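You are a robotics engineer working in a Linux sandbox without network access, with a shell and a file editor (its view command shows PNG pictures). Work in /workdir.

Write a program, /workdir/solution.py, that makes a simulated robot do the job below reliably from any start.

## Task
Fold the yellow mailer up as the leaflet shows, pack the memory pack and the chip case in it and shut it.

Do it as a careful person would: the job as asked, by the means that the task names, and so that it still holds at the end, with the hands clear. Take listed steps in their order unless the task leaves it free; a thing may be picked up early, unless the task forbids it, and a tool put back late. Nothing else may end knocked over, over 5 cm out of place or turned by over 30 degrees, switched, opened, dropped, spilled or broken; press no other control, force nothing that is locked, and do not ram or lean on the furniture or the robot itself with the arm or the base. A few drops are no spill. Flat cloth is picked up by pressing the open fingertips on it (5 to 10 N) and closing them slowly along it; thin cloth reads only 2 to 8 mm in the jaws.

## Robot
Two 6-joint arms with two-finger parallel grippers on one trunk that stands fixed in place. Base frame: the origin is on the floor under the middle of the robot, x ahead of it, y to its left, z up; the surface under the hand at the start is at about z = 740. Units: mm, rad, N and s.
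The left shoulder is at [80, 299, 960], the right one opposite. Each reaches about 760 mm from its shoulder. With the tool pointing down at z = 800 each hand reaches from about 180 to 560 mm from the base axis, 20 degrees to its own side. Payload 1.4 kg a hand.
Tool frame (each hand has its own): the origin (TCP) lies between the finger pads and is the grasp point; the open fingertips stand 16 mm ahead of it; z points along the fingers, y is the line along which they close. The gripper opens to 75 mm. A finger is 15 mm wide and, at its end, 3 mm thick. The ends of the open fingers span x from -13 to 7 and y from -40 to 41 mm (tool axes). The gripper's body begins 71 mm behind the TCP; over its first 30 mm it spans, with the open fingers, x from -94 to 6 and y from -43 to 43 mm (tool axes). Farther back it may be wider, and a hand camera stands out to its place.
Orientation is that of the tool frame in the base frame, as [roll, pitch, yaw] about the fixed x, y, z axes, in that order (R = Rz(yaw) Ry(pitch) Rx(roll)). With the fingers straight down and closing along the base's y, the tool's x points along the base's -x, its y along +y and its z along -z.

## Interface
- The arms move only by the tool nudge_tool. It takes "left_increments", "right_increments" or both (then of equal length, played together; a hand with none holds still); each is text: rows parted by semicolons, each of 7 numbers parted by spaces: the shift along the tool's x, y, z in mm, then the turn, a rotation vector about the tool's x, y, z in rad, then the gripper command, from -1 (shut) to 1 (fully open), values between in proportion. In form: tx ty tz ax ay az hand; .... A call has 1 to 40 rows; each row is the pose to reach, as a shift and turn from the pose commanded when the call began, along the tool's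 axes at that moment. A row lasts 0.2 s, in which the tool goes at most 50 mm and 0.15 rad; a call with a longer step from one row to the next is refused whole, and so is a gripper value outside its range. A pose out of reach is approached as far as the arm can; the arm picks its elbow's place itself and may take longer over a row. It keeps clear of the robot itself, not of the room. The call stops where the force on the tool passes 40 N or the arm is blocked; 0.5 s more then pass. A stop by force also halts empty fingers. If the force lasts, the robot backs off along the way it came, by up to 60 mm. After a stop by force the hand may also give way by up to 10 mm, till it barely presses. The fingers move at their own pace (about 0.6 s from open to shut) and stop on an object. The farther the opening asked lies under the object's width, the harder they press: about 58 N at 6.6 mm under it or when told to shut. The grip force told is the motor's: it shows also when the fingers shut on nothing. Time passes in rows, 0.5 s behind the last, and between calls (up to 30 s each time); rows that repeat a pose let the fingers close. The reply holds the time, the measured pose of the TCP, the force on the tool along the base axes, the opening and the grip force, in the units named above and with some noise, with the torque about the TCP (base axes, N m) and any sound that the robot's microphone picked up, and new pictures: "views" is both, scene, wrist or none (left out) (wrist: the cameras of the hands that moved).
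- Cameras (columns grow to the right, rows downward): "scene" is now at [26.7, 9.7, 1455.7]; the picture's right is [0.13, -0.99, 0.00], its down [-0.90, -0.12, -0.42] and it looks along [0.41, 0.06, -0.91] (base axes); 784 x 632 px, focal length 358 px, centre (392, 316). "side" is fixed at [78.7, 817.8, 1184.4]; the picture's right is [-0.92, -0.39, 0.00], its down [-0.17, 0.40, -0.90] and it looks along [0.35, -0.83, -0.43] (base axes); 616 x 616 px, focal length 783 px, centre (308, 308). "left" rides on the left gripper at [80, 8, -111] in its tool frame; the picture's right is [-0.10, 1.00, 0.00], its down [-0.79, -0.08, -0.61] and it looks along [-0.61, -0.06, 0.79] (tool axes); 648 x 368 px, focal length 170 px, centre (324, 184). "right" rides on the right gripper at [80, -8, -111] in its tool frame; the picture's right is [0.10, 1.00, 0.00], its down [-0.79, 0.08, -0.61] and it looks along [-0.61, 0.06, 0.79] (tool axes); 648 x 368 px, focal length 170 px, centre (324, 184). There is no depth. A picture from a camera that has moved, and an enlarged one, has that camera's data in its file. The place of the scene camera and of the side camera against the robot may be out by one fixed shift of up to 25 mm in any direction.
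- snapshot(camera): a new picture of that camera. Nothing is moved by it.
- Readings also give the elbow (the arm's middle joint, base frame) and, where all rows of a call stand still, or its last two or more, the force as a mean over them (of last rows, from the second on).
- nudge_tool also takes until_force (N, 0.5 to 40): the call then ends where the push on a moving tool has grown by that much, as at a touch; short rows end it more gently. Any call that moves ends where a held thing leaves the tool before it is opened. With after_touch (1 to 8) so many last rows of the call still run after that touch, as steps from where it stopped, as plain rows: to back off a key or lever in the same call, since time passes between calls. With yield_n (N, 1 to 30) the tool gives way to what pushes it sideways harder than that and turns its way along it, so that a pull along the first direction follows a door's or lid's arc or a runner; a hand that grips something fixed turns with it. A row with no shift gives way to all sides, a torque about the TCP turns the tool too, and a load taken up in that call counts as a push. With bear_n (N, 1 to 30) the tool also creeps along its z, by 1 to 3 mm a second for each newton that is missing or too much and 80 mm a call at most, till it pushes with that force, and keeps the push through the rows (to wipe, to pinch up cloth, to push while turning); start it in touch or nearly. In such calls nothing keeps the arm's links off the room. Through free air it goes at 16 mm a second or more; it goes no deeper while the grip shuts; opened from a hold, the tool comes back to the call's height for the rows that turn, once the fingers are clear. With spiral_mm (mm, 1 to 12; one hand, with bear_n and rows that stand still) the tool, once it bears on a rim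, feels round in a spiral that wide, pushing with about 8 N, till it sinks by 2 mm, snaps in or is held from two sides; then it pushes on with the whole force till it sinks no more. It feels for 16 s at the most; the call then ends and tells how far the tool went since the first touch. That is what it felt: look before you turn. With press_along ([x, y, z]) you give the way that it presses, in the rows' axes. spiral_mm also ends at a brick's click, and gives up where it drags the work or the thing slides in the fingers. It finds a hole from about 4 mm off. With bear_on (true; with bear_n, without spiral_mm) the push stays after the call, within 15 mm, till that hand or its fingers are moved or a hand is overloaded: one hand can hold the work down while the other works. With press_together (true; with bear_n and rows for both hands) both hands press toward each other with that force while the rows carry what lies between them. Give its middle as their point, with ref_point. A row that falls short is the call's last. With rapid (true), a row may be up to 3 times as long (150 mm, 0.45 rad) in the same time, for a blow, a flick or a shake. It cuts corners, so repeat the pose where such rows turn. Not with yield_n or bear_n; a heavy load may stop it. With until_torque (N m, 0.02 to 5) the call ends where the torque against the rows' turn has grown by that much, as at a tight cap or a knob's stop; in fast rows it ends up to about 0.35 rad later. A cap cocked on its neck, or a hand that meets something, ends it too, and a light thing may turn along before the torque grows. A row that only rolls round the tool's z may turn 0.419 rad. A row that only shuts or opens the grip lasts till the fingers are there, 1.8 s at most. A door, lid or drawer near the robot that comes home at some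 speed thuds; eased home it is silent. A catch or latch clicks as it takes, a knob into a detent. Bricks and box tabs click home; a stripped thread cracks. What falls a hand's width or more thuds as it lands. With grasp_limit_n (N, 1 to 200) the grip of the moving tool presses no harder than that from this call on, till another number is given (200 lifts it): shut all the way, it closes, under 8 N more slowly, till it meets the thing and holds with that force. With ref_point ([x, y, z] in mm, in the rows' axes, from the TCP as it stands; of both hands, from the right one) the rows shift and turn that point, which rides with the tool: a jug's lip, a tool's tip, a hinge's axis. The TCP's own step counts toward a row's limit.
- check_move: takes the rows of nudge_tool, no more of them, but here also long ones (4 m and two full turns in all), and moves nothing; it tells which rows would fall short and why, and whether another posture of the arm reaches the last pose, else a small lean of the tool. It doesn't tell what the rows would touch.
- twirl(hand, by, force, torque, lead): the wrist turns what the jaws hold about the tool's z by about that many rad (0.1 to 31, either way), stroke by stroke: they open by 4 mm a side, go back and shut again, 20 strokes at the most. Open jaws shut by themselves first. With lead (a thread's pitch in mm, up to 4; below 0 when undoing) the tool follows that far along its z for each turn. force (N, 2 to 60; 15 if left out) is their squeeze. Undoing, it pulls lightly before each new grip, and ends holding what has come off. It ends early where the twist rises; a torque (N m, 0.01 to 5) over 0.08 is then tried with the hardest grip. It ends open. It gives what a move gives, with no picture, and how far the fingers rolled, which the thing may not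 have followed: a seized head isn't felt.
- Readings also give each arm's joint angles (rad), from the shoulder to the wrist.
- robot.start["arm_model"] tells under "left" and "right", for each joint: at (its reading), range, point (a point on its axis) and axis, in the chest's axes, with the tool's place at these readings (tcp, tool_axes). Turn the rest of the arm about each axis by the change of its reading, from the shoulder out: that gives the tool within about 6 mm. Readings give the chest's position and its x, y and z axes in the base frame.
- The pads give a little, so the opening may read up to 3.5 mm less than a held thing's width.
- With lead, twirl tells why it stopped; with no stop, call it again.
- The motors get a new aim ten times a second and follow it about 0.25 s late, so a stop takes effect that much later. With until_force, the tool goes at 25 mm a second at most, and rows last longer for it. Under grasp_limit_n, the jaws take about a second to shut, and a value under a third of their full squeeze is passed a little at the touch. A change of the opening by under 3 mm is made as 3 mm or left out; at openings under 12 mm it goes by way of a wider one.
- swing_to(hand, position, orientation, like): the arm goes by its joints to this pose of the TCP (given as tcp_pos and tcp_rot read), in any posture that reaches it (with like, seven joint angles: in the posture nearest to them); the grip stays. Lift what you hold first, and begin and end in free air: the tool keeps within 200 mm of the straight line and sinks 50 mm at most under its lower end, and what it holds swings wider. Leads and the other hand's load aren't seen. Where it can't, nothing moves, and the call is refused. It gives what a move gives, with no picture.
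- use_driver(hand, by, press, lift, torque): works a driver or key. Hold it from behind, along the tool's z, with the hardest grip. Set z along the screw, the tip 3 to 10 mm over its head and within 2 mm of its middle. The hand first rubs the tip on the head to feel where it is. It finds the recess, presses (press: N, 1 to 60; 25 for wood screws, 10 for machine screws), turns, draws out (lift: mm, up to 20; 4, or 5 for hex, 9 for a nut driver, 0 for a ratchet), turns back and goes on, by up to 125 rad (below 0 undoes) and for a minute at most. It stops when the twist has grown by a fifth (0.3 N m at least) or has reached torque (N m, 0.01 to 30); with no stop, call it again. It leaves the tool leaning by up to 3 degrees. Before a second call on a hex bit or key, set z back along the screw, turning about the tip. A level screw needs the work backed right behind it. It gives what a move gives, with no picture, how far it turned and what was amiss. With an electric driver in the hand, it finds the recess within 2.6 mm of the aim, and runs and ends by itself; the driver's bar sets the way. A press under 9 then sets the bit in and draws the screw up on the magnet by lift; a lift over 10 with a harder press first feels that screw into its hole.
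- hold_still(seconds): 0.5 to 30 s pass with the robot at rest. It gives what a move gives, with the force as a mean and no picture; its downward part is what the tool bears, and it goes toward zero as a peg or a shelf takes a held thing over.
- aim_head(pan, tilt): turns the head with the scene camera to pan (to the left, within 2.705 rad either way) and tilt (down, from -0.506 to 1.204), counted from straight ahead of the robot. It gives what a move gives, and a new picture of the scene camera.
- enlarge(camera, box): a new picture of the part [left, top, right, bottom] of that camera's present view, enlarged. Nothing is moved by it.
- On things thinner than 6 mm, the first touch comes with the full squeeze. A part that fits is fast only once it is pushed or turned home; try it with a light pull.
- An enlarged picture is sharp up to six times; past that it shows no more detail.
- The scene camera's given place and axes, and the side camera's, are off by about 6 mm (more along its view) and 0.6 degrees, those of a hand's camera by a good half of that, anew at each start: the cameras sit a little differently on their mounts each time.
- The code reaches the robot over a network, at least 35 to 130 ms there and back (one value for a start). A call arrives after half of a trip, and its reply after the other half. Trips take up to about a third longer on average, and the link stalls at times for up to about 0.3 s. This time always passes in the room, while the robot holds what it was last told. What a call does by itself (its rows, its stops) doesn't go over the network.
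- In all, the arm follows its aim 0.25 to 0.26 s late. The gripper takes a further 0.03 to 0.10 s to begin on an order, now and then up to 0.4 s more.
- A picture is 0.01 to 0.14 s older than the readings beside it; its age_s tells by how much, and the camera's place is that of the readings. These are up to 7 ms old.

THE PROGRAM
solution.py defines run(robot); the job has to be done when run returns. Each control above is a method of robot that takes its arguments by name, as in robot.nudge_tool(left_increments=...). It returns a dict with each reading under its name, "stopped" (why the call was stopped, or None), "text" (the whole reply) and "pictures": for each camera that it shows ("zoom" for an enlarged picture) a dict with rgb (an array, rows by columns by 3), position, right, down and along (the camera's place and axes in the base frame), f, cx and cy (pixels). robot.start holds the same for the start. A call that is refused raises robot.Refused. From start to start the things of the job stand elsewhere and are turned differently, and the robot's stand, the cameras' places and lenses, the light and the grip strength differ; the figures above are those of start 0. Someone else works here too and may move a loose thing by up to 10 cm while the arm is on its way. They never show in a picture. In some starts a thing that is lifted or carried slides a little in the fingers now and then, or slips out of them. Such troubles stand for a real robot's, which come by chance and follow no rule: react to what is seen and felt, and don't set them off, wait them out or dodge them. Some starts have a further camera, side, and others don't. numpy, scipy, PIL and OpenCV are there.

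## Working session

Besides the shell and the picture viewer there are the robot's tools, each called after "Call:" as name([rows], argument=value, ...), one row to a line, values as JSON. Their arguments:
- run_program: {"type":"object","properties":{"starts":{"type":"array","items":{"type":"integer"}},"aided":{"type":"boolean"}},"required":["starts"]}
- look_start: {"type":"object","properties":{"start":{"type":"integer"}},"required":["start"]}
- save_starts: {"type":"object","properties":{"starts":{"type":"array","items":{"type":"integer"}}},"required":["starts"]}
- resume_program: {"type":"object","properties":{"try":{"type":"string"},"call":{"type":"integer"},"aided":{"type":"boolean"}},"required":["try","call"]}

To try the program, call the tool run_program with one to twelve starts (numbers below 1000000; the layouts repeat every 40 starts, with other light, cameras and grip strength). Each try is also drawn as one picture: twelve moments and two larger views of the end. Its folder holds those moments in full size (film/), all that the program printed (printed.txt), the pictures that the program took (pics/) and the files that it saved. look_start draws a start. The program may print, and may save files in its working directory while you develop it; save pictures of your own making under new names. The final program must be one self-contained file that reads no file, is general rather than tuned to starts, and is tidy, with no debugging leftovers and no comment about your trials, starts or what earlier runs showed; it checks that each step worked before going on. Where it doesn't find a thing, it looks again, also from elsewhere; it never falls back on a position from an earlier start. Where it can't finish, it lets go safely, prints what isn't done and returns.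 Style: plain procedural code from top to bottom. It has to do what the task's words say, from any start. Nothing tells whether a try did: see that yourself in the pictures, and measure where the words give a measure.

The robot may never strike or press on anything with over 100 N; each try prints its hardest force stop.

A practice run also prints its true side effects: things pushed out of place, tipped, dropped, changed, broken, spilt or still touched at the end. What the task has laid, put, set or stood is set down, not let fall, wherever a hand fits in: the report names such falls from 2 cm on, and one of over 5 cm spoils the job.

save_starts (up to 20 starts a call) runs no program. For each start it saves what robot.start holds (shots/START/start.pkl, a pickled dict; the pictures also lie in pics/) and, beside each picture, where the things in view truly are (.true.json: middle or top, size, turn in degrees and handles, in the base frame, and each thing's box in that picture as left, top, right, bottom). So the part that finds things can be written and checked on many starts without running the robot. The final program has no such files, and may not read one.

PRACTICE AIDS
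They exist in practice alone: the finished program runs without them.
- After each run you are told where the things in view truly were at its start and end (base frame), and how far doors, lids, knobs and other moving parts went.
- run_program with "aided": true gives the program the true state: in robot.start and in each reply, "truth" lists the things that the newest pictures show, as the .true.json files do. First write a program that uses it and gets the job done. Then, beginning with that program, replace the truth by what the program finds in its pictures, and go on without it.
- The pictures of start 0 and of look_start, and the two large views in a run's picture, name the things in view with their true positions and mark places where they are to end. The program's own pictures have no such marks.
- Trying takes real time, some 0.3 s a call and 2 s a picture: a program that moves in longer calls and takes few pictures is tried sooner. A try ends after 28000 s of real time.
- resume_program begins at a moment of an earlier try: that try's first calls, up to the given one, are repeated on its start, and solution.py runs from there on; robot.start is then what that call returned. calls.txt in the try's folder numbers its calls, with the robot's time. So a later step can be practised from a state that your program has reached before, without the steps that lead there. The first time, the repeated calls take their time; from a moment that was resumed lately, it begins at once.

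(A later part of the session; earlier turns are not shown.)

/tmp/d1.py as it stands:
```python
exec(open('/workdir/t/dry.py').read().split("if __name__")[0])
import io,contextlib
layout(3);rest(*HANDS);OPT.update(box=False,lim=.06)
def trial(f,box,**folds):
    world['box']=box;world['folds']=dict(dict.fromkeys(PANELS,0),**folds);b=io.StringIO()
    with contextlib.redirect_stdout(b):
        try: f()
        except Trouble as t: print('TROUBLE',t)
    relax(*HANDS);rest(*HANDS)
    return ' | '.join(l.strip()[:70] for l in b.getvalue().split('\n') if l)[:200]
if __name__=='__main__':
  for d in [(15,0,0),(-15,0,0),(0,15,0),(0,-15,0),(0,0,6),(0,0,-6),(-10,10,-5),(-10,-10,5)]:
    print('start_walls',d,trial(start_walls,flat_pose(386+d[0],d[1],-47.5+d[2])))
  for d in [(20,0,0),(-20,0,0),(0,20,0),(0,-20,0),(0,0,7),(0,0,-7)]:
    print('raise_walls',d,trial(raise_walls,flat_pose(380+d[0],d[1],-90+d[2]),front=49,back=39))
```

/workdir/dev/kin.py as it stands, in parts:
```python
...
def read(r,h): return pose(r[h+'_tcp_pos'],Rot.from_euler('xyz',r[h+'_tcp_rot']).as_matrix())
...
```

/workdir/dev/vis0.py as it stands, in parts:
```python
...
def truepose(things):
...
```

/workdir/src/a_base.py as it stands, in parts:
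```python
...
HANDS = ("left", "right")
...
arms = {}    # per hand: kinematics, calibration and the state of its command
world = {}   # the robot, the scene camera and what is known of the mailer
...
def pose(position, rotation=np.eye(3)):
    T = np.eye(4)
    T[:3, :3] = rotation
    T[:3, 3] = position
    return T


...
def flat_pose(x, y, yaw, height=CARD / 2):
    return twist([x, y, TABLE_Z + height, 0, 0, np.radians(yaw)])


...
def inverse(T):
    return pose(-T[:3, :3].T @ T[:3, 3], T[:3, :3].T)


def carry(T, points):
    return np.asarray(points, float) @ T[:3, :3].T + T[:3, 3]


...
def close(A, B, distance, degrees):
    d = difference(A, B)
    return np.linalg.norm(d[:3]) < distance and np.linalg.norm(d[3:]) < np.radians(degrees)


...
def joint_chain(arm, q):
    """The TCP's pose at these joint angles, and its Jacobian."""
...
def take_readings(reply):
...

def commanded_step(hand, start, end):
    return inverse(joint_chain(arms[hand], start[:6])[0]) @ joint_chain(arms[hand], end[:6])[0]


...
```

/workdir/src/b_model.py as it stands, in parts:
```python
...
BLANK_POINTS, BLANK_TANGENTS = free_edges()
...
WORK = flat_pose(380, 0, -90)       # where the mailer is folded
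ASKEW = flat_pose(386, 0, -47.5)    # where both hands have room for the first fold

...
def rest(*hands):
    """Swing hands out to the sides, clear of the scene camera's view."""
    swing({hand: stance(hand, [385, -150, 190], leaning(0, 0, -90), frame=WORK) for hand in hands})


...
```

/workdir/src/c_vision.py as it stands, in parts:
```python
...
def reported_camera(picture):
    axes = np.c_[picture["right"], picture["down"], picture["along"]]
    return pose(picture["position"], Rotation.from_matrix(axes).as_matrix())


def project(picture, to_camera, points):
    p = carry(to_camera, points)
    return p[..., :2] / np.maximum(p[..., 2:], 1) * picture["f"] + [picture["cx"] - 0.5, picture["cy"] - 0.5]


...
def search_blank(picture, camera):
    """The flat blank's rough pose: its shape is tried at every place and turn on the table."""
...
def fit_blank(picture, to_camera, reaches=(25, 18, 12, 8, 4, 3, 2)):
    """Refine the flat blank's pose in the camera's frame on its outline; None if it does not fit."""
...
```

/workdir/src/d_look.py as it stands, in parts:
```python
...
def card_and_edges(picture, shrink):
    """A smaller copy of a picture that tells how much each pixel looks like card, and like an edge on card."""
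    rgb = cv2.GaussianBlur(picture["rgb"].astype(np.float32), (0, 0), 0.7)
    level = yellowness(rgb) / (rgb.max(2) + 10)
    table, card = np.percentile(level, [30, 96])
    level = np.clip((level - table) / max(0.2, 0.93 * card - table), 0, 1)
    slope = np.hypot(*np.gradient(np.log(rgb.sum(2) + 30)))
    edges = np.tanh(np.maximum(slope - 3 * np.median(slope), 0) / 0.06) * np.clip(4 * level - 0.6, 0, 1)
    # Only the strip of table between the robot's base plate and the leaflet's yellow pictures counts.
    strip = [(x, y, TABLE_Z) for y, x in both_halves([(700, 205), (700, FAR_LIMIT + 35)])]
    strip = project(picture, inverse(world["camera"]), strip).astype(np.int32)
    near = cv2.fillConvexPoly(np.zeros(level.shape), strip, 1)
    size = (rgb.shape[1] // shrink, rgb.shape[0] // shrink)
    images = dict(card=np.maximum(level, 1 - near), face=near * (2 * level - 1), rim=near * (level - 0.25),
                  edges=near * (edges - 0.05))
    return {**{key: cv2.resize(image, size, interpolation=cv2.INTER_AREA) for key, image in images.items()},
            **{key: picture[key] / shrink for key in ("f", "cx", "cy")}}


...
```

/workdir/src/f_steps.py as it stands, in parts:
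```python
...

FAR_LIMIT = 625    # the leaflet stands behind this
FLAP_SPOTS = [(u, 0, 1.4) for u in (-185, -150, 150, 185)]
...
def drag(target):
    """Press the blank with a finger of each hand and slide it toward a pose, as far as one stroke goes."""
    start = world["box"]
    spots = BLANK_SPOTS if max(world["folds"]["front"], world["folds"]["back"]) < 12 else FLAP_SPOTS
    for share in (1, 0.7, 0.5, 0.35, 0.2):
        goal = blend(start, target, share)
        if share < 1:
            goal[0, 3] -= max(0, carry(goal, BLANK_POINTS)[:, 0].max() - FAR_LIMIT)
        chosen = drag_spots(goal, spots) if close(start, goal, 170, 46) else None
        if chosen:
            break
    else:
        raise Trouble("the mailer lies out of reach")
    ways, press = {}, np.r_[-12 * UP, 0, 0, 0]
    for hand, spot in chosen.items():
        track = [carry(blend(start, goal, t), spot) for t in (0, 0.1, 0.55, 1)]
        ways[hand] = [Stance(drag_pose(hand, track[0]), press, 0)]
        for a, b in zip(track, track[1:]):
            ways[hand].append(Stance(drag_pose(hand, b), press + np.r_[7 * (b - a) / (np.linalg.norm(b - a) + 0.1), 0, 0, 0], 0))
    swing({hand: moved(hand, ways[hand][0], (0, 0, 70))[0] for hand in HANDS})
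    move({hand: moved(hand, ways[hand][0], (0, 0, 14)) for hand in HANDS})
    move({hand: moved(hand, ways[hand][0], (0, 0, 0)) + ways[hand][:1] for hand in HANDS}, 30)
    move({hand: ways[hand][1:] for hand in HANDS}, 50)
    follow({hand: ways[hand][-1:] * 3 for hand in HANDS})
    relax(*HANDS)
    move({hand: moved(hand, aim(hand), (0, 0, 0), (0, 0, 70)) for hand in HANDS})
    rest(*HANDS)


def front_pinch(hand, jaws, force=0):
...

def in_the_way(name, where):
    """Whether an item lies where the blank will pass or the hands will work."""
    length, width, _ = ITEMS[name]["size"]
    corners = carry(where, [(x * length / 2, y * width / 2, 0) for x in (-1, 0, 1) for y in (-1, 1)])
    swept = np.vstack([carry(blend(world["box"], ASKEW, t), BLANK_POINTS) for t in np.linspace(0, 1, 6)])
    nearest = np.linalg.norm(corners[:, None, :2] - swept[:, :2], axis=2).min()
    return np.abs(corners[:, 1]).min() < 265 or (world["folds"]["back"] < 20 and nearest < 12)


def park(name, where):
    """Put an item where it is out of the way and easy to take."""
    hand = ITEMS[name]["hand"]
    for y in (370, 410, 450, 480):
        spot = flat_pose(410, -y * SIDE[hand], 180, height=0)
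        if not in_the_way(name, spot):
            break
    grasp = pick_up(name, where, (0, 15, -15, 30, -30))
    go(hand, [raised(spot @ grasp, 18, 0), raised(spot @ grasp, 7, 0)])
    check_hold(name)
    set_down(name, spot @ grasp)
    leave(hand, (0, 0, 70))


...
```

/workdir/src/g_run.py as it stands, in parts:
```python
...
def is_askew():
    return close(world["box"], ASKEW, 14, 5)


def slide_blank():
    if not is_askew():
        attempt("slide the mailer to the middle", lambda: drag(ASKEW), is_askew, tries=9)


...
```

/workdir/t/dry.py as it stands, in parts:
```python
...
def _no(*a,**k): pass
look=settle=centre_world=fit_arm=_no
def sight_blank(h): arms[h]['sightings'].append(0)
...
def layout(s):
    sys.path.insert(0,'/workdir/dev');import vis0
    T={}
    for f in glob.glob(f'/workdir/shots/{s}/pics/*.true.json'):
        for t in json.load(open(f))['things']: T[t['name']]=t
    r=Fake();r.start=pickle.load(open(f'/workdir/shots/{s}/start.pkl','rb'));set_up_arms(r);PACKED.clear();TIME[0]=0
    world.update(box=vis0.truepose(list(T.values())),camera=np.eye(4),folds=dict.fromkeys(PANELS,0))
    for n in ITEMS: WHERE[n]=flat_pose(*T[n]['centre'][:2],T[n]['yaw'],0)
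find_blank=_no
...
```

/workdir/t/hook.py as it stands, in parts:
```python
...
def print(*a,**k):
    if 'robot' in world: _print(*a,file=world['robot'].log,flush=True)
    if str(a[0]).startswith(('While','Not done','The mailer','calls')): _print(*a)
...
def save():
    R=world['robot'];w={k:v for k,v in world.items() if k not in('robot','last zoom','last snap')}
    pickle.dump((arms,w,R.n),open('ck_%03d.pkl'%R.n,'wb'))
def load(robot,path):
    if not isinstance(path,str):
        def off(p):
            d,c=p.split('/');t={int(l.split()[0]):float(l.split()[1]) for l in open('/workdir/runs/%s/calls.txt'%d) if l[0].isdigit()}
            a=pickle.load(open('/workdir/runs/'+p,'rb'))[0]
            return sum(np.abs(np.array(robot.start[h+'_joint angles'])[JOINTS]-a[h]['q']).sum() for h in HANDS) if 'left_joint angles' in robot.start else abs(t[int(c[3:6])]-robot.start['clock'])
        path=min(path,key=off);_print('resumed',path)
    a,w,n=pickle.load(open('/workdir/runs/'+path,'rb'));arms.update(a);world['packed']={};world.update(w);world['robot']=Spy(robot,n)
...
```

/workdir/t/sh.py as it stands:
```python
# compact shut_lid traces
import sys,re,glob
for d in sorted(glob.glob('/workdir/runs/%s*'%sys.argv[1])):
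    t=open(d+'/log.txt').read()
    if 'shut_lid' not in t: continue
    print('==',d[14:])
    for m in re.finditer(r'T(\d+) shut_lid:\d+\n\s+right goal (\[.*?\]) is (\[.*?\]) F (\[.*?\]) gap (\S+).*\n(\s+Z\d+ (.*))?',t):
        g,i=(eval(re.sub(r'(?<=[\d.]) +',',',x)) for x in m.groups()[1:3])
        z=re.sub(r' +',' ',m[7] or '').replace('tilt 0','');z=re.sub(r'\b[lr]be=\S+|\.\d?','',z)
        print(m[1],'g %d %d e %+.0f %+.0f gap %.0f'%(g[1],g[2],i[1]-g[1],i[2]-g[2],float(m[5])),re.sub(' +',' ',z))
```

```bash
cd /workdir; cat runs/106*/log.txt runs/107*/log.txt | cut -c1-260
```

```text
before [-6, -16, 24, 15, 8, -37] [-32, -35, -4, 20, 10, 7] [-1, -1, 1, 1, 1, -1] [-1, -1, -1, 1, 1, 1] [1.7 1.  1.5] [ 6.   2.1 -1.1]
view [7, 0, 2, -1, -12, 1] [-8, 6, -12, -8, 11, 29] [1, 1, -1, 1, -1, 1] [1, 1, -1, -1, 1, 1] [ 0.4 -1.2 -0.2] [ 1.9  3.  -2.1]
view [-5, 4, 34, -13, -26, -40] [-24, -3, 36, -19, -13, -7] [-1, 1, 1, -1, -1, -1] [-1, 1, 1, -1, -1, -1] [ 4.7  1.7 -0.7] [ 3.2  5.  -1.4]
view [5, -28, 33, -16, 1, 16] [8, -34, 28, -8, 36, 40] [1, -1, 1, -1, 1, 1] [1, -1, 1, -1, 1, 1] [3.9 1.3 1.2] [ 2.3  2.8 -0.1]
view [12, -3, -3, 16, -17, -29] [-7, -2, -8, 21, -4, -3] [1, 1, -1, 1, -1, -1] [1, 1, -1, 1, -1, -1] [ 3.2  1.1 -2.7] [ 1.7  7.4 -3. ]
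view [-7, 12, 25, 21, -26, -6] [-29, -15, 38, 15, -20, 24] [-1, 1, 1, 1, -1, 1] [-1, 1, 1, 1, -1, 1] [ 3.   2.  -1.3] [ 3.3  1.7 -3.7]
view [11, -31, -4, -19, -1, 14] [-13, -45, -1, -18, 25, 20] [1, -1, -1, -1, 1, 1] [1, -1, -1, -1, 1, 1] [ 2.9  4.  -1.8] [ 0.6  9.1 -3.9]
rest [-13, -19, 28, 11, 2, -45] [-21, -39, 32, 22, 17, -9] [-1, -1, 1, 1, 1, -1] [-1, -1, 1, 1, 1, -1] [2.  0.4 2.2] [ 6.9  0.3 -1.2]
385.1 ['clock: 385.1', 'head pan, tilt: [-0.002, 1.101]', 'stops so far: 1, the hardest at 40 N']
385.9 ['clock: 385.9', 'head pan, tilt: [-0.002, 1.101]', 'stops so far: 1, the hardest at 40 N']
after [-3, -10, 18, 11, 5, -13] [-6, -12, 19, 17, 13, -1] [-1, -1, 1, 1, 1, -1] [-1, -1, 1, 1, 1, -1] [-1.4  2.3  1.5] [ 1.3 -1.6  1.1]
view [2, 22, -19, -1, -6, 18] [1, 18, -19, -12, 8, 10] [1, 1, -1, 1, -1, 1] [1, 1, -1, -1, 1, 1] [-5.5 -1.4  0.9] [-0.3  0.4 -0.7]
view [-8, 18, 20, -15, -16, -21] [-6, 18, 16, -14, -17, -18] [-1, 1, 1, -1, -1, -1] [-1, 1, 1, -1, -1, -1] [ 0.9 -0.1  0.5] [ 0.2 -0.7 -0.3]
view [2, -1, 18, -19, 11, 19] [8, -9, 23, -20, 16, 20] [1, -1, 1, -1, 1, 1] [1, -1, 1, -1, 1, 1] [ 0.1 -0.4  1.9] [ 0.8 -0.1  1.8]
view [2, 16, -21, 20, -13, -28] [4, 17, -19, 18, -12, -18] [1, 1, -1, 1, -1, -1] [1, 1, -1, 1, -1, -1] [-1.5 -1.7 -1.8] [-0.7  1.4 -0.6]
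view [-8, 14, 15, 15, -21, 17] [-2, 19, 12, 19, -16, 14] [-1, 1, 1, 1, -1, 1] [-1, 1, 1, 1, -1, 1] [-1.4  0.5 -1.8] [-0.5 -0.9 -1. ]
view [-2, -16, -14, -16, 8, 10] [2, -18, -13, -23, 13, 18] [1, -1, -1, -1, 1, 1] [1, -1, -1, -1, 1, 1] [-0.  -2.4  1.1] [-1.4  1.4  0.1]
rest [0, -13, 16, 15, 16, -10] [-7, -10, 17, 20, 15, -19] [-1, -1, 1, 1, 1, -1] [-1, -1, 1, 1, 1, -1] [-0.5  1.4  0.3] [ 1.5 -0.4  0.8]
calls 181 clock 408.1 clicks 0
before [-12, -8, 20, 11, 10, 14] [0, -7, 23, 14, 18, 23] [-1, -1, 1, 1, 1, 1] [-1, -1, 1, 1, 1, 1] [0.6 0.2 2.4] [ 1.2 -1.5  2.5]
view [7, 16, -23, -4, 10, 14] [6, 22, -17, -13, 11, 16] [1, 1, -1, 0, 1, 1] [1, 1, -1, -1, 1, 1] [-3.3  1.5 -1.7] [0.1 0.6 0.6]
view [-10, 18, 17, -15, -18, -23] [-11, 22, 17, -16, -18, -24] [-1, 1, 1, -1, -1, -1] [-1, 1, 1, -1, -1, -1] [-0.4 -0.4 -0.4] [-0.3  0.6  0.9]
view [13, -5, 20, -19, 17, 25] [8, -3, 22, -25, 12, 20] [1, -1, 1, -1, 1, 1] [1, -1, 1, -1, 1, 1] [0.8 1.4 1.6] [-0.1 -1.   1.7]
view [8, 16, -13, 13, -15, -22] [6, 15, -15, 15, -8, -24] [1, 1, -1, 1, -1, -1] [1, 1, -1, 1, -1, -1] [0.1 0.5 0.4] [-0.5  1.6  0.1]
view [-9, 15, 14, 15, -16, 11] [-10, 15, 16, 17, -19, 15] [-1, 1, 1, 1, -1, 1] [-1, 1, 1, 1, -1, 1] [-1.2 -0.5 -1.1] [-0.3 -0.2 -1.2]
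view [10, -22, -10, -18, 10, 15] [11, -16, -23, -18, 20, 25] [1, -1, -1, -1, 1, 1] [1, -1, -1, -1, 1, 1] [1.5 1.9 0.5] [-2.9 -1.  -1.7]
rest [-2, -12, 18, 15, 15, -8] [-13, -8, 7, 21, 14, -30] [-1, -1, 1, 1, 1, -1] [-1, -1, 1, 1, 1, -1] [0.3 1.3 0.9] [-0.2  2.  -1.1]
221.3 ['clock: 221.3', 'head pan, tilt: [0.0, 1.098]']
222.0 ['clock: 222.0', 'head pan, tilt: [0.0, 1.098]']
after [-2, -11, 20, 11, 15, -7] [-9, -7, 7, 16, 11, -16] [-1, -1, 1, 1, 1, -1] [-1, -1, 1, 1, 1, -1] [-0.2  1.3  1.5] [-1.8  0.7 -0.6]
view [5, 18, -24, 4, 13, 15] [6, 21, -23, -10, 11, 18] [1, 1, -1, 1, 1, 1] [1, 1, -1, -1, 1, 1] [-5.1  1.2 -1.4] [-0.5 -0.8 -0.9]
view [-11, 19, 16, -14, -19, -25] [-10, 20, 15, -11, -22, -26] [-1, 1, 1, -1, -1, -1] [-1, 1, 1, -1, -1, -1] [-0.3 -0.5 -0.1] [ 0.4 -0.1 -0.1]
view [9, -1, 18, -22, 12, 21] [10, -3, 15, -17, 14, 20] [1, -1, 1, -1, 1, 1] [1, -1, 1, -1, 1, 1] [-0.2  1.1  1.6] [-0.2 -1.1  0.2]
view [9, 12, -12, 15, -8, -22] [7, 15, -17, 19, -12, -19] [1, 1, -1, 1, -1, -1] [1, 1, -1, 1, -1, -1] [ 0.5 -0.7 -0.5] [ 0.3  0.5 -0.3]
view [-5, 14, 17, 11, -14, 18] [-8, 14, 18, 15, -21, 20] [-1, 1, 1, 1, -1, 1] [-1, 1, 1, 1, -1, 1] [-1.   0.1 -0.7] [-0.3 -1.  -1.2]
view [13, -17, -15, -19, 20, 20] [6, -16, -15, -26, 16, 21] [1, -1, -1, -1, 1, 1] [1, -1, -1, -1, 1, 1] [-0.2  1.5  1. ] [-2.4  0.5 -0. ]
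rest [-5, -12, 24, 10, 14, -14] [-8, -9, 13, 22, 13, -22] [-1, -1, 1, 1, 1, -1] [-1, -1, 1, 1, 1, -1] [1.  1.  2.3] [ 1.  -0.1 -0.1]
calls 132 clock 244.5 clicks 0
```

```bash
cd /workdir; cat > t/mont.py <<'E'
# mont.py RUN idx... : montage of zoom pictures by index in the run's pics (negative ok); optional crop=l,t,r,b
import sys,glob
from PIL import Image,ImageDraw
fs=sorted(glob.glob('/workdir/runs/%s*/pics/*.png'%sys.argv[1]));a=[x for x in sys.argv[2:] if '=' not in x];o=dict(x.split('=') for x in sys.argv[2:] if '=' in x)
ims=[Image.open(fs[int(i)]) for i in a]
if 'crop' in o: ims=[im.crop(eval(o['crop'])) for im in ims]
c=int(o.get('c',3));w=1500//c;h=w*ims[0].size[1]//ims[0].size[0];W=Image.new('RGB',(w*c,h*((len(ims)+c-1)//c)))
for k,im in enumerate(ims): im=im.resize((w,h),Image.LANCZOS);ImageDraw.Draw(im).text((4,4),a[k],fill='red');W.paste(im,(w*(k%c),h*(k//c)))
W.save('/tmp/m.png');print(len(fs))
E
python3 t/mont.py 104_start33 -20 -18 -16 -15 -14 -13
```

```text
34
```

View /tmp/m.png

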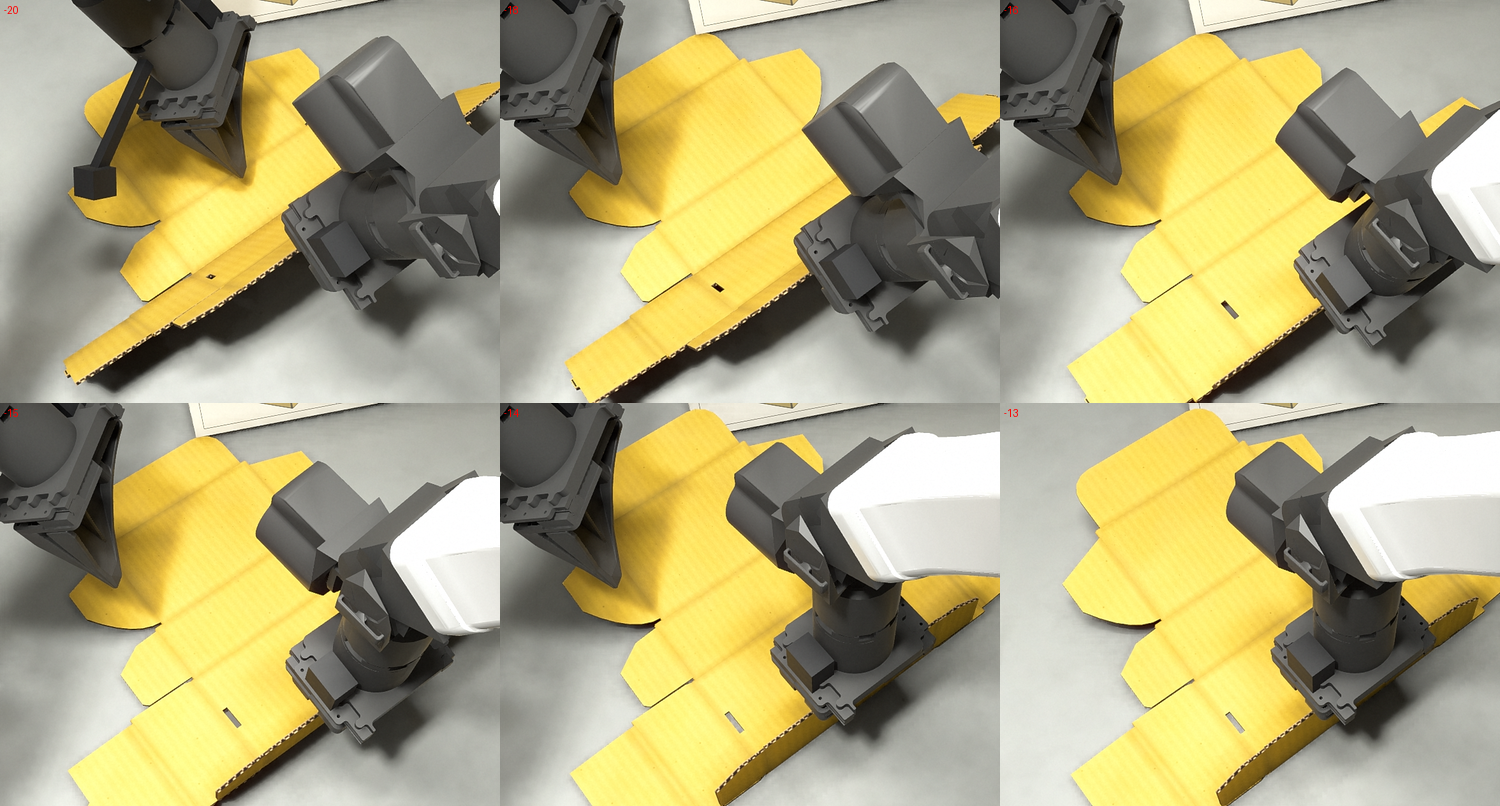

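```bash
cd /workdir; python3 - <<'E'
import glob,pickle,json
for f in sorted(glob.glob('/workdir/src/[a-z]_*.py')): exec(open(f).read())
from PIL import Image
ims=[]
for n in (21,60,71,116,136):
    r=pickle.load(open('runs/103_start33/rec_%03d.pkl'%n,'rb'));rgb=cv2.imdecode(r['png'],1);cam=inverse(r['t2w'])@r['camera']
    xs,ys=np.arange(720,520,-.5),np.arange(220,-80,-.5)
    g=np.stack(np.broadcast_arrays(xs[:,None],ys,741.),-1);p=project(r['pic'],inverse(cam),g).astype(np.float32)
    o=cv2.remap(rgb,p[...,0],p[...,1],1)
    for x in(600,650,700): o[int((720-x)*2),::6]=(255,0,0)
    ims.append(o)
W=np.vstack([np.hstack(ims[:3]),np.hstack(ims[3:]+[ims[0]*0])]);Image.fromarray(W).save('/tmp/m.png')
print({t['name'] for f in glob.glob('shots/33/pics/*.true.json') for t in json.load(open(f))['things'] if 'mailer' not in t['name']})
E
```

```text
{'chip case', 'memory pack'}
```

View /tmp/m.png

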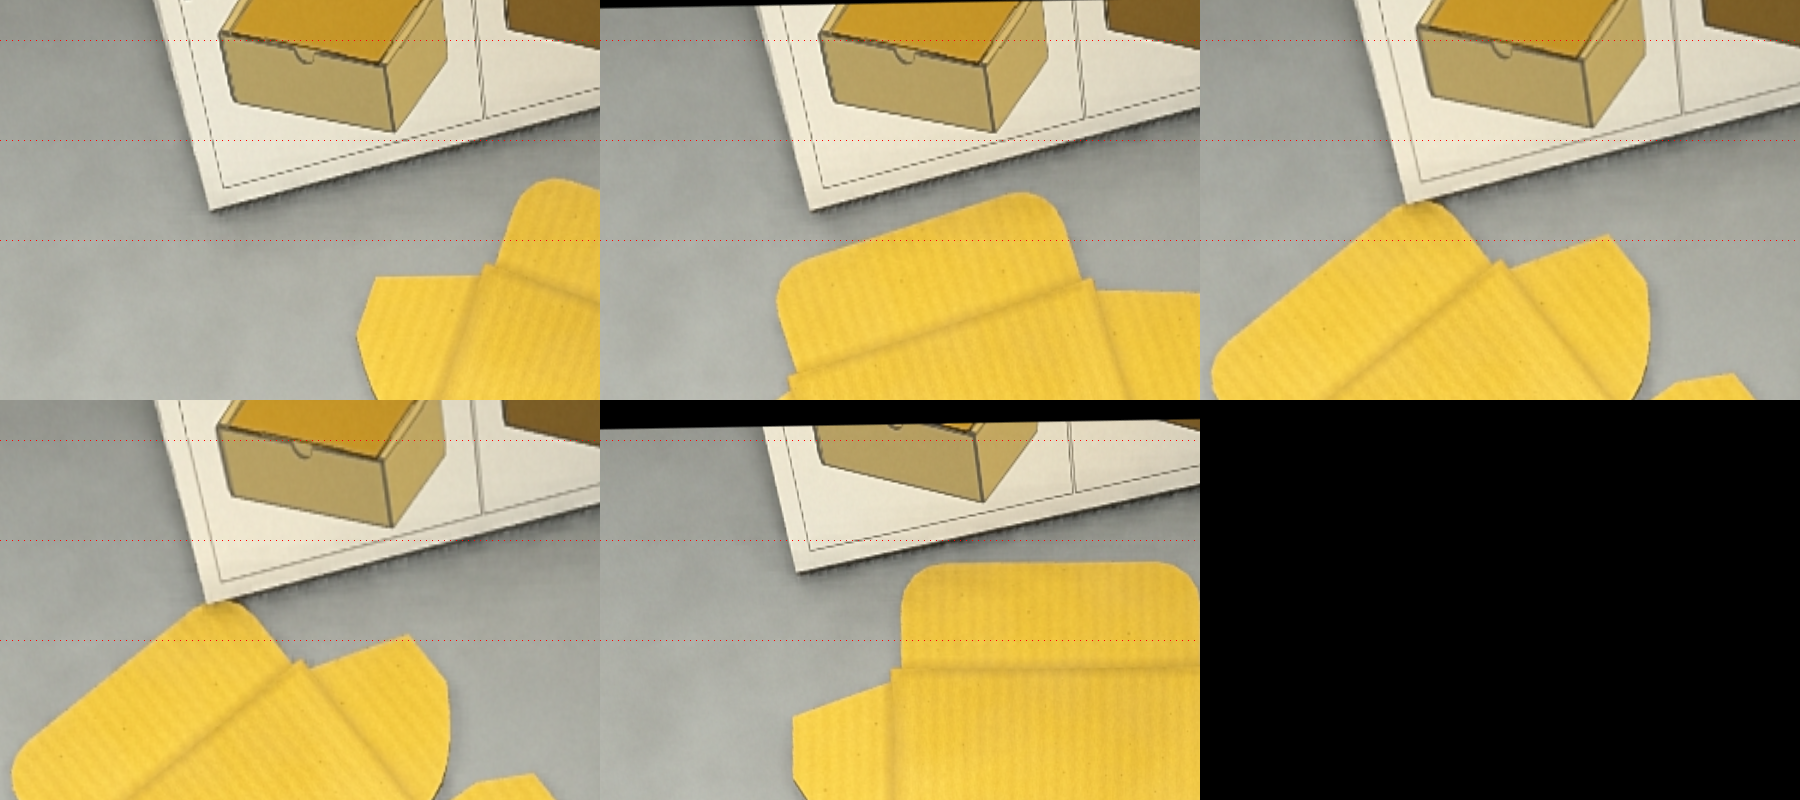

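```bash
cd /workdir; cat > /tmp/lf.py <<'E'
import glob,pickle,json,sys
for f in sorted(glob.glob('/workdir/src/[a-z]_*.py')): exec(open(f).read())
from PIL import Image
sys.path.insert(0,'/workdir/dev');import vis0
ims=[]
for s in range(40):
    T={}
    for f in glob.glob(f'/workdir/shots/{s}/pics/*.true.json'):
        for t in json.load(open(f))['things']: T[t['name']]=t
    B=vis0.truepose(list(T.values()));pic=pickle.load(open(f'shots/{s}/start.pkl','rb'))['pictures']['scene'];cam=reported_camera(pic)
    tc=inverse(cam)@search_blank(pic,cam);t2=fit_blank(pic,tc)
    if t2 is not None: tc=t2
    S=cam@tc;cam=pose([*(B-S)[:2,3],0])@cam
    xs,ys=np.arange(740,540,-1.),np.arange(330,-170,-2.)
    g=np.stack(np.broadcast_arrays(xs[:,None],ys,741.),-1);p=project(pic,inverse(cam),g).astype(np.float32)
    o=cv2.remap(pic['rgb'],p[...,0],p[...,1],1)
    for x in(600,650,700): o[int((740-x)),::4]=(255,0,0)
    for P in carry(ASKEW,BLANK_POINTS):
        if P[0]>541: cv2.circle(o,(int((330-P[1])/2),int(740-P[0])),0,(0,0,255))
    cv2.putText(o,str(s),(3,15),0,.5,(255,0,0),2);ims.append(o)
Image.fromarray(np.vstack([np.hstack(ims[i:i+8]) for i in range(0,40,8)])).save('/tmp/m.png')
E
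python3 /tmp/lf.py
```

```text
(no output)
```

View /tmp/m.png

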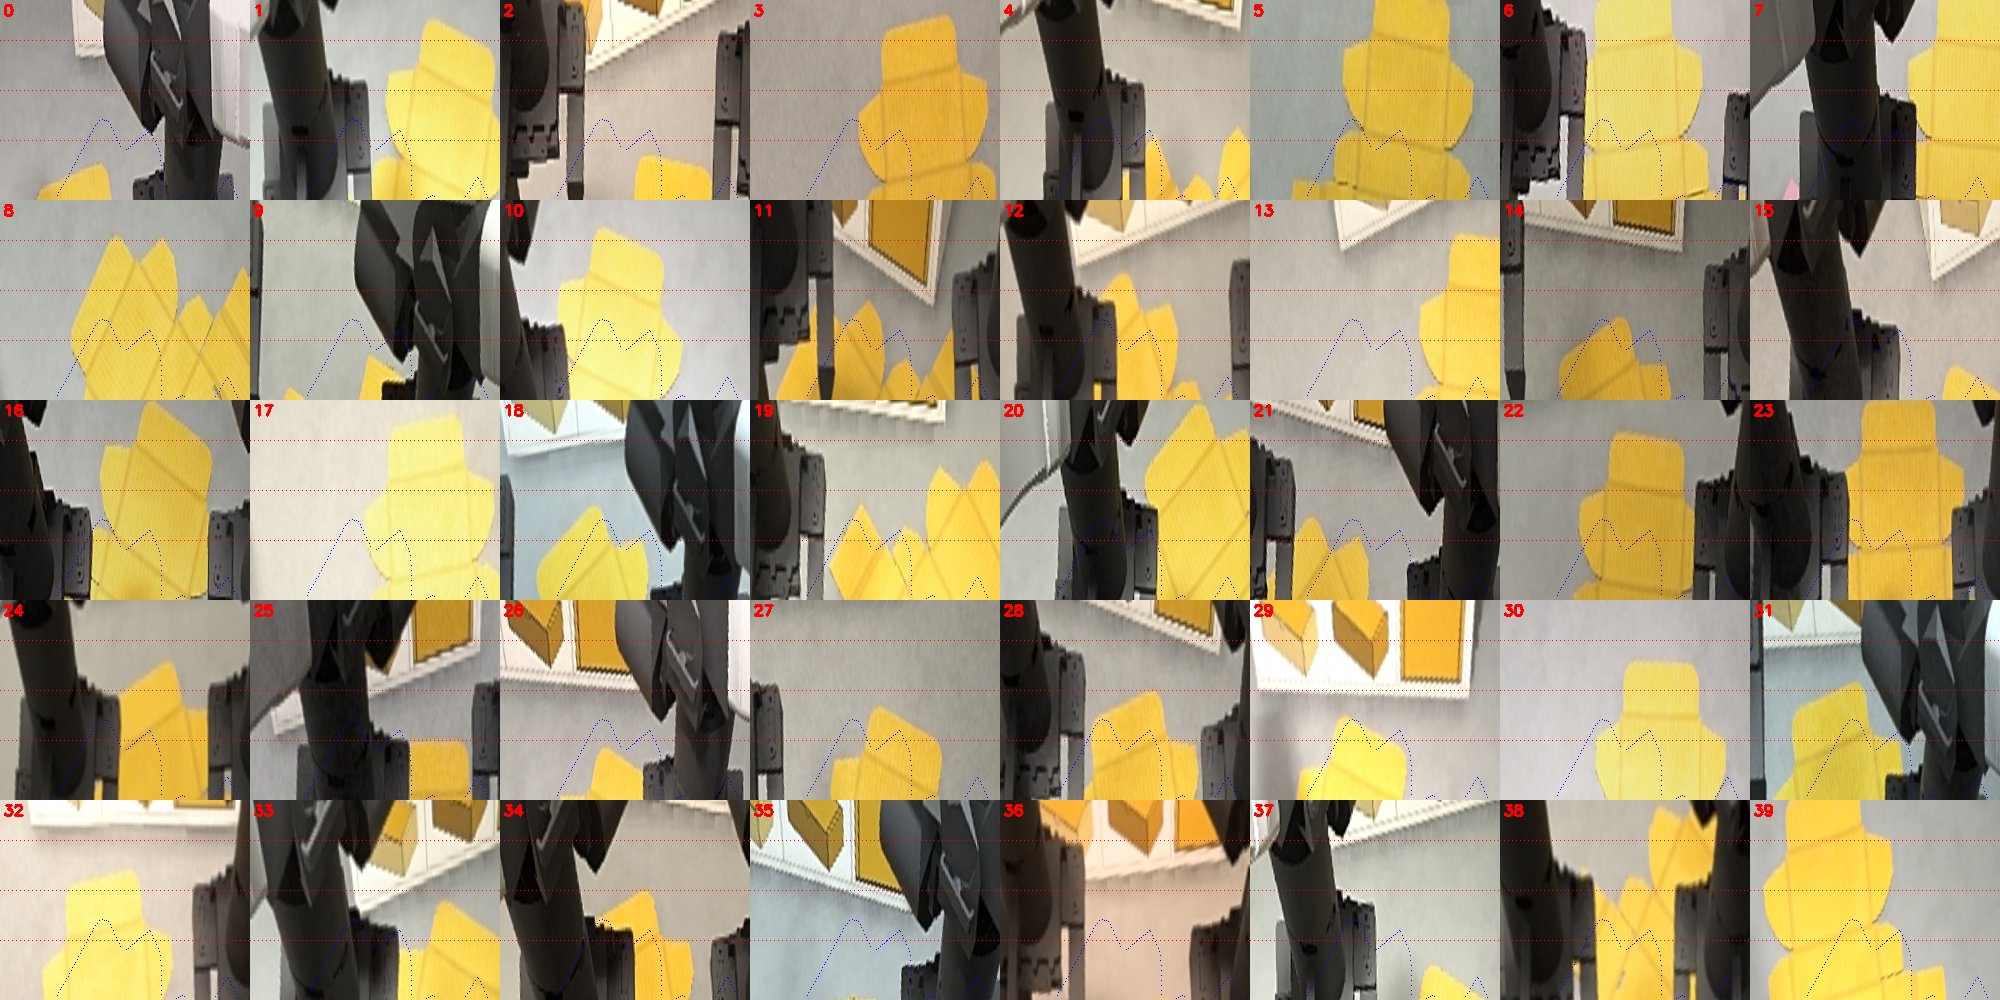

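```bash
cd /workdir; for s in 27 28 31 32; do python3 t/sh.py 103_start$s | sed -n '1p;7,19p' | sed 's/ [lr]w=[0-9]*//g; s/ ba=[0-9]*//; s/^[0-9]* g [-0-9]* [0-9]* //; s/gap //' > /tmp/s$s; done; paste /tmp/s27 /tmp/s28 /tmp/s31 /tmp/s32 | column -t -s$'\t'; ls runs/103_start18/ck_4*
python3 - <<'E'
s=open('src/a_base.py').read()
s=s.replace('''def commanded_step(''','''def renew_commands():
    """Rows count from the commanded pose, which a stop leaves uncertain; this sets it anew. For free air only."""
    for hand, arm in arms.items():
        T = joint_chain(arm, arm["command"][:6])[0]
        take_readings(world["robot"].swing_to(
            hand=hand, position=T[:3, 3].tolist(), orientation=Rotation.from_matrix(T[:3, :3]).as_euler("xyz").tolist(),
            like=np.insert(arm["q"], 2, 0).tolist()))


def commanded_step(''')
open('src/a_base.py','w').write(s)
s=open('src/b_model.py').read()
s=s.replace("ASKEW = flat_pose(386, 0, -47.5)    # where","ASKEW = flat_pose(380, 0, -43)      # where")
open('src/b_model.py','w').write(s)
s=open('src/f_steps.py').read()
s=s.replace("FAR_LIMIT = 625    # the leaflet stands behind this","FAR_LIMIT = 612    # the leaflet stands behind this")
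s=s.replace('''def in_the_way(name, where):
    """Whether an item lies where the blank will pass or the hands will work."""''','''def in_the_way(name, where, margin=0):
    """Whether an item lies where the blank will pass or the hands will work."""''')
s=s.replace('''.min() < 265 or (world["folds"]["back"] < 20 and nearest < 12)''','''.min() < 265 + margin or (world["folds"]["back"] < 20 and nearest < 12 + margin)''')
s=s.replace("if not in_the_way(name, spot):","if not in_the_way(name, spot, 12):")
open('src/f_steps.py','w').write(s)
s=open('src/d_look.py').read()
s=s.replace("FAR_LIMIT + 35","FAR_LIMIT + 45")
open('src/d_look.py','w').write(s)
s=open('src/g_run.py').read()
s=s.replace('''    try:
        step()
''','''    renew_commands()
    try:
        step()
''')
s=s.replace('''    return close(world["box"], ASKEW, 14, 5)''','''    return close(world["box"], ASKEW, 14, 5) and carry(world["box"], BLANK_POINTS)[:, 0].max() < FAR_LIMIT''')
s=s.replace('''    rest(*HANDS)
    find_blank()''','''    rest(*HANDS)
    renew_commands()
    find_blank()''')
s=s.replace('''    slide_blank()
    sight_from''','''    slide_blank()
    renew_commands()
    sight_from''')
open('src/g_run.py','w').write(s)
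s=open('t/dry.py').read()
s=s.replace("look=settle=","look=renew_commands=settle=")
open('t/dry.py','w').write(s)
E
cat > /tmp/d3.py <<'E'
exec(open('/tmp/d1.py').read().split("if __name__=='__main__':\n  for")[0])
for d in [(0,0,0),(14,0,0),(-14,0,0),(0,14,0),(0,-14,0),(0,0,5),(0,0,-5),(-10,10,-5),(-10,-10,5),(-10,10,5),(10,10,5),(-10,-10,-5)]:
    B=flat_pose(380+d[0],d[1],-43+d[2]);print('start_walls',d,int(carry(B,BLANK_POINTS)[:,0].max()),trial(start_walls,B))
E
python3 /tmp/d3.py; python3 t/dry.py "
OPT.update(wall=-900,lim=.02,box=False)
for s in range(40):
    print('==',s,end=' ');layout(s);get_ready()" | tr '\n' ' ' | sed 's/==/\n/g; s/  */ /g; s/([-0-9, ]*)//g; s/\[, \]//g; s/memory pack/P/g; s/chip case/C/g; s/parked //g; s/drag -> //g' | cut -c1-200
```

```text
runs/103_start18/ck_404.pkl
runs/103_start18/ck_419.pkl
runs/103_start18/ck_466.pkl
  wall <module>:3 swing/rest l+r -595
start_walls (0, 0, 0) 603 
start_walls (14, 0, 0) 617 
start_walls (-14, 0, 0) 589 
start_walls (0, 14, 0) 603 
start_walls (0, -14, 0) 603 
start_walls (0, 0, 5) 594 
start_walls (0, 0, -5) 615 
start_walls (-10, 10, -5) 605 
start_walls (-10, -10, 5) 584 
start_walls (-10, 10, 5) 584 
start_walls (10, 10, 5) 604 
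start_walls (-10, -10, -5) 605 

 0 C [ 400. -370.] [380. 0.] -43  xmax 603 
 1 P [405. 370.] [354.1 -7.5] -62  xmax 612 [380. 0.] -43  xmax 603 
 2 [357.2 3.5] -59  xmax 612 [380. 0.] -43  xmax 603 
 3 P [405. 370.] ! drag:62 swing l+r clr 199 base 134 j3 0.49 lim 0.35 j4 [380. 0.] -43  xmax 603 
 4 P [405. 370.] [346.9 -38.7] -110  xmax 612 [344.6 -19.3] -77  xmax 612 [380. 0.] -43  xmax 603 
 5 C [ 400. -370.] [357.1 10.8] -59  xmax 612 [380. 0.] -43  xmax 603 
 6 [380. 0.] -43  xmax 603 
 7 P [405. 370.] [358.8 -31.8] -58  xmax 612 [380. 0.] -43  xmax 603 
 8 C [ 400. -370.] [380. 0.] -43  xmax 603 
 9 C [ 400. -370.] [380. 0.] -43  xmax 603 
 10 C [ 400. -370.] [354.3 40.3] -61  xmax 612 [380. 0.] -43  xmax 603 
 11 C [ 400. -370.] [380. 0.] -43  xmax 603 
 12 P [405. 370.] [380. 0.] -43  xmax 603 
 13 P [405. 370.] ! drag:62 swing l+r clr 177 base 128 j3 0.46 lim 0.35 j4 [358.3 -37.8] -58  xmax 612 [380. 0.] -43  xmax 603 
 14 C [ 400. -370.] [380. 0.] -43  xmax 603 
 15 P [405. 370.] [352.9 -16.6] -63  xmax 612 [380. 0.] -43  xmax 603 
 16 C [ 400. -370.] [344.5 35.7] -78  xmax 612 [380. 0.] -43  xmax 603 
 17 [380. 0.] -43  xmax 603 
 18 C [ 400. -370.] [380. 0.] -43  xmax 603 
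 19 [344.6 -3.8] -103  xmax 612 [348.8 -3. ] -91  xmax 612 [359.6 -0.9] -57  xmax 612 [380. 0.] -43  xmax 603 
 20 P [405. 370.] ! drag:62 swing l+r clr 207 base 137 j3 0.47 lim 0.35 j4 [378.9 -47.2] -47  xmax 612 [380. 0.] -43  xmax 603 
 21 C [ 400. -370.] [380. 0.] -43  xmax 603 
 22 C [ 400. -370.] [358. 17.2] -59  xmax 612 [380. 0.] -43  xmax 603 
 23 C [ 400. -370.] [380. 0.] -43  xmax 603 
 24 [380. 0.] -43  xmax 603 
 25 P [405. 370.] [380. 0.] -43  xmax 603 
 26 C [ 400. -370.] [344.7 75. ] -76  xmax 612 [380. 0.] -43  xmax 603 
 27 C [ 400. -370.] [353.3 26.7] -62  xmax 612 [380. 0.] -43  xmax 603 
 28 C [ 400. -370.] [380. 0.] -43  xmax 603 
 29 C [ 400. -370.] [353.6 47.3] -62  xmax 612 [380. 0.] -43  xmax 603 
 30 C [ 400. -370.] [359.6 3.7] -57  xmax 612 [380. 0.] -43  xmax 603 
 31 C [ 400. -370.] [380. 0.] -43  xmax 603 
 32 C [ 400. -370.] [380. 0.] -43  xmax 603 
 33 [344.7 -15.1] -76  xmax 612 [380. 0.] -43  xmax 603 
 34 [380. 0.] -43  xmax 603 
 35 P [405. 450.] C [ 400. -370.] [380. 0.] -43  xmax 603 
 36 C [ 400. -370.] [380. 0.] -43  xmax 603 
 37 P [405. 370.] [344.7 -2.5] -76  xmax 612 [380. 0.] -43  xmax 603 
 38 C [ 400. -370.] [346.2 10.5] -85  xmax 612 [380. 0.] -43  xmax 603 
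 39 C [ 400. -370.] [364.2 44.2] -55  xmax 612 [380. 0.] -43  xmax 603 bash: column: command not found
```

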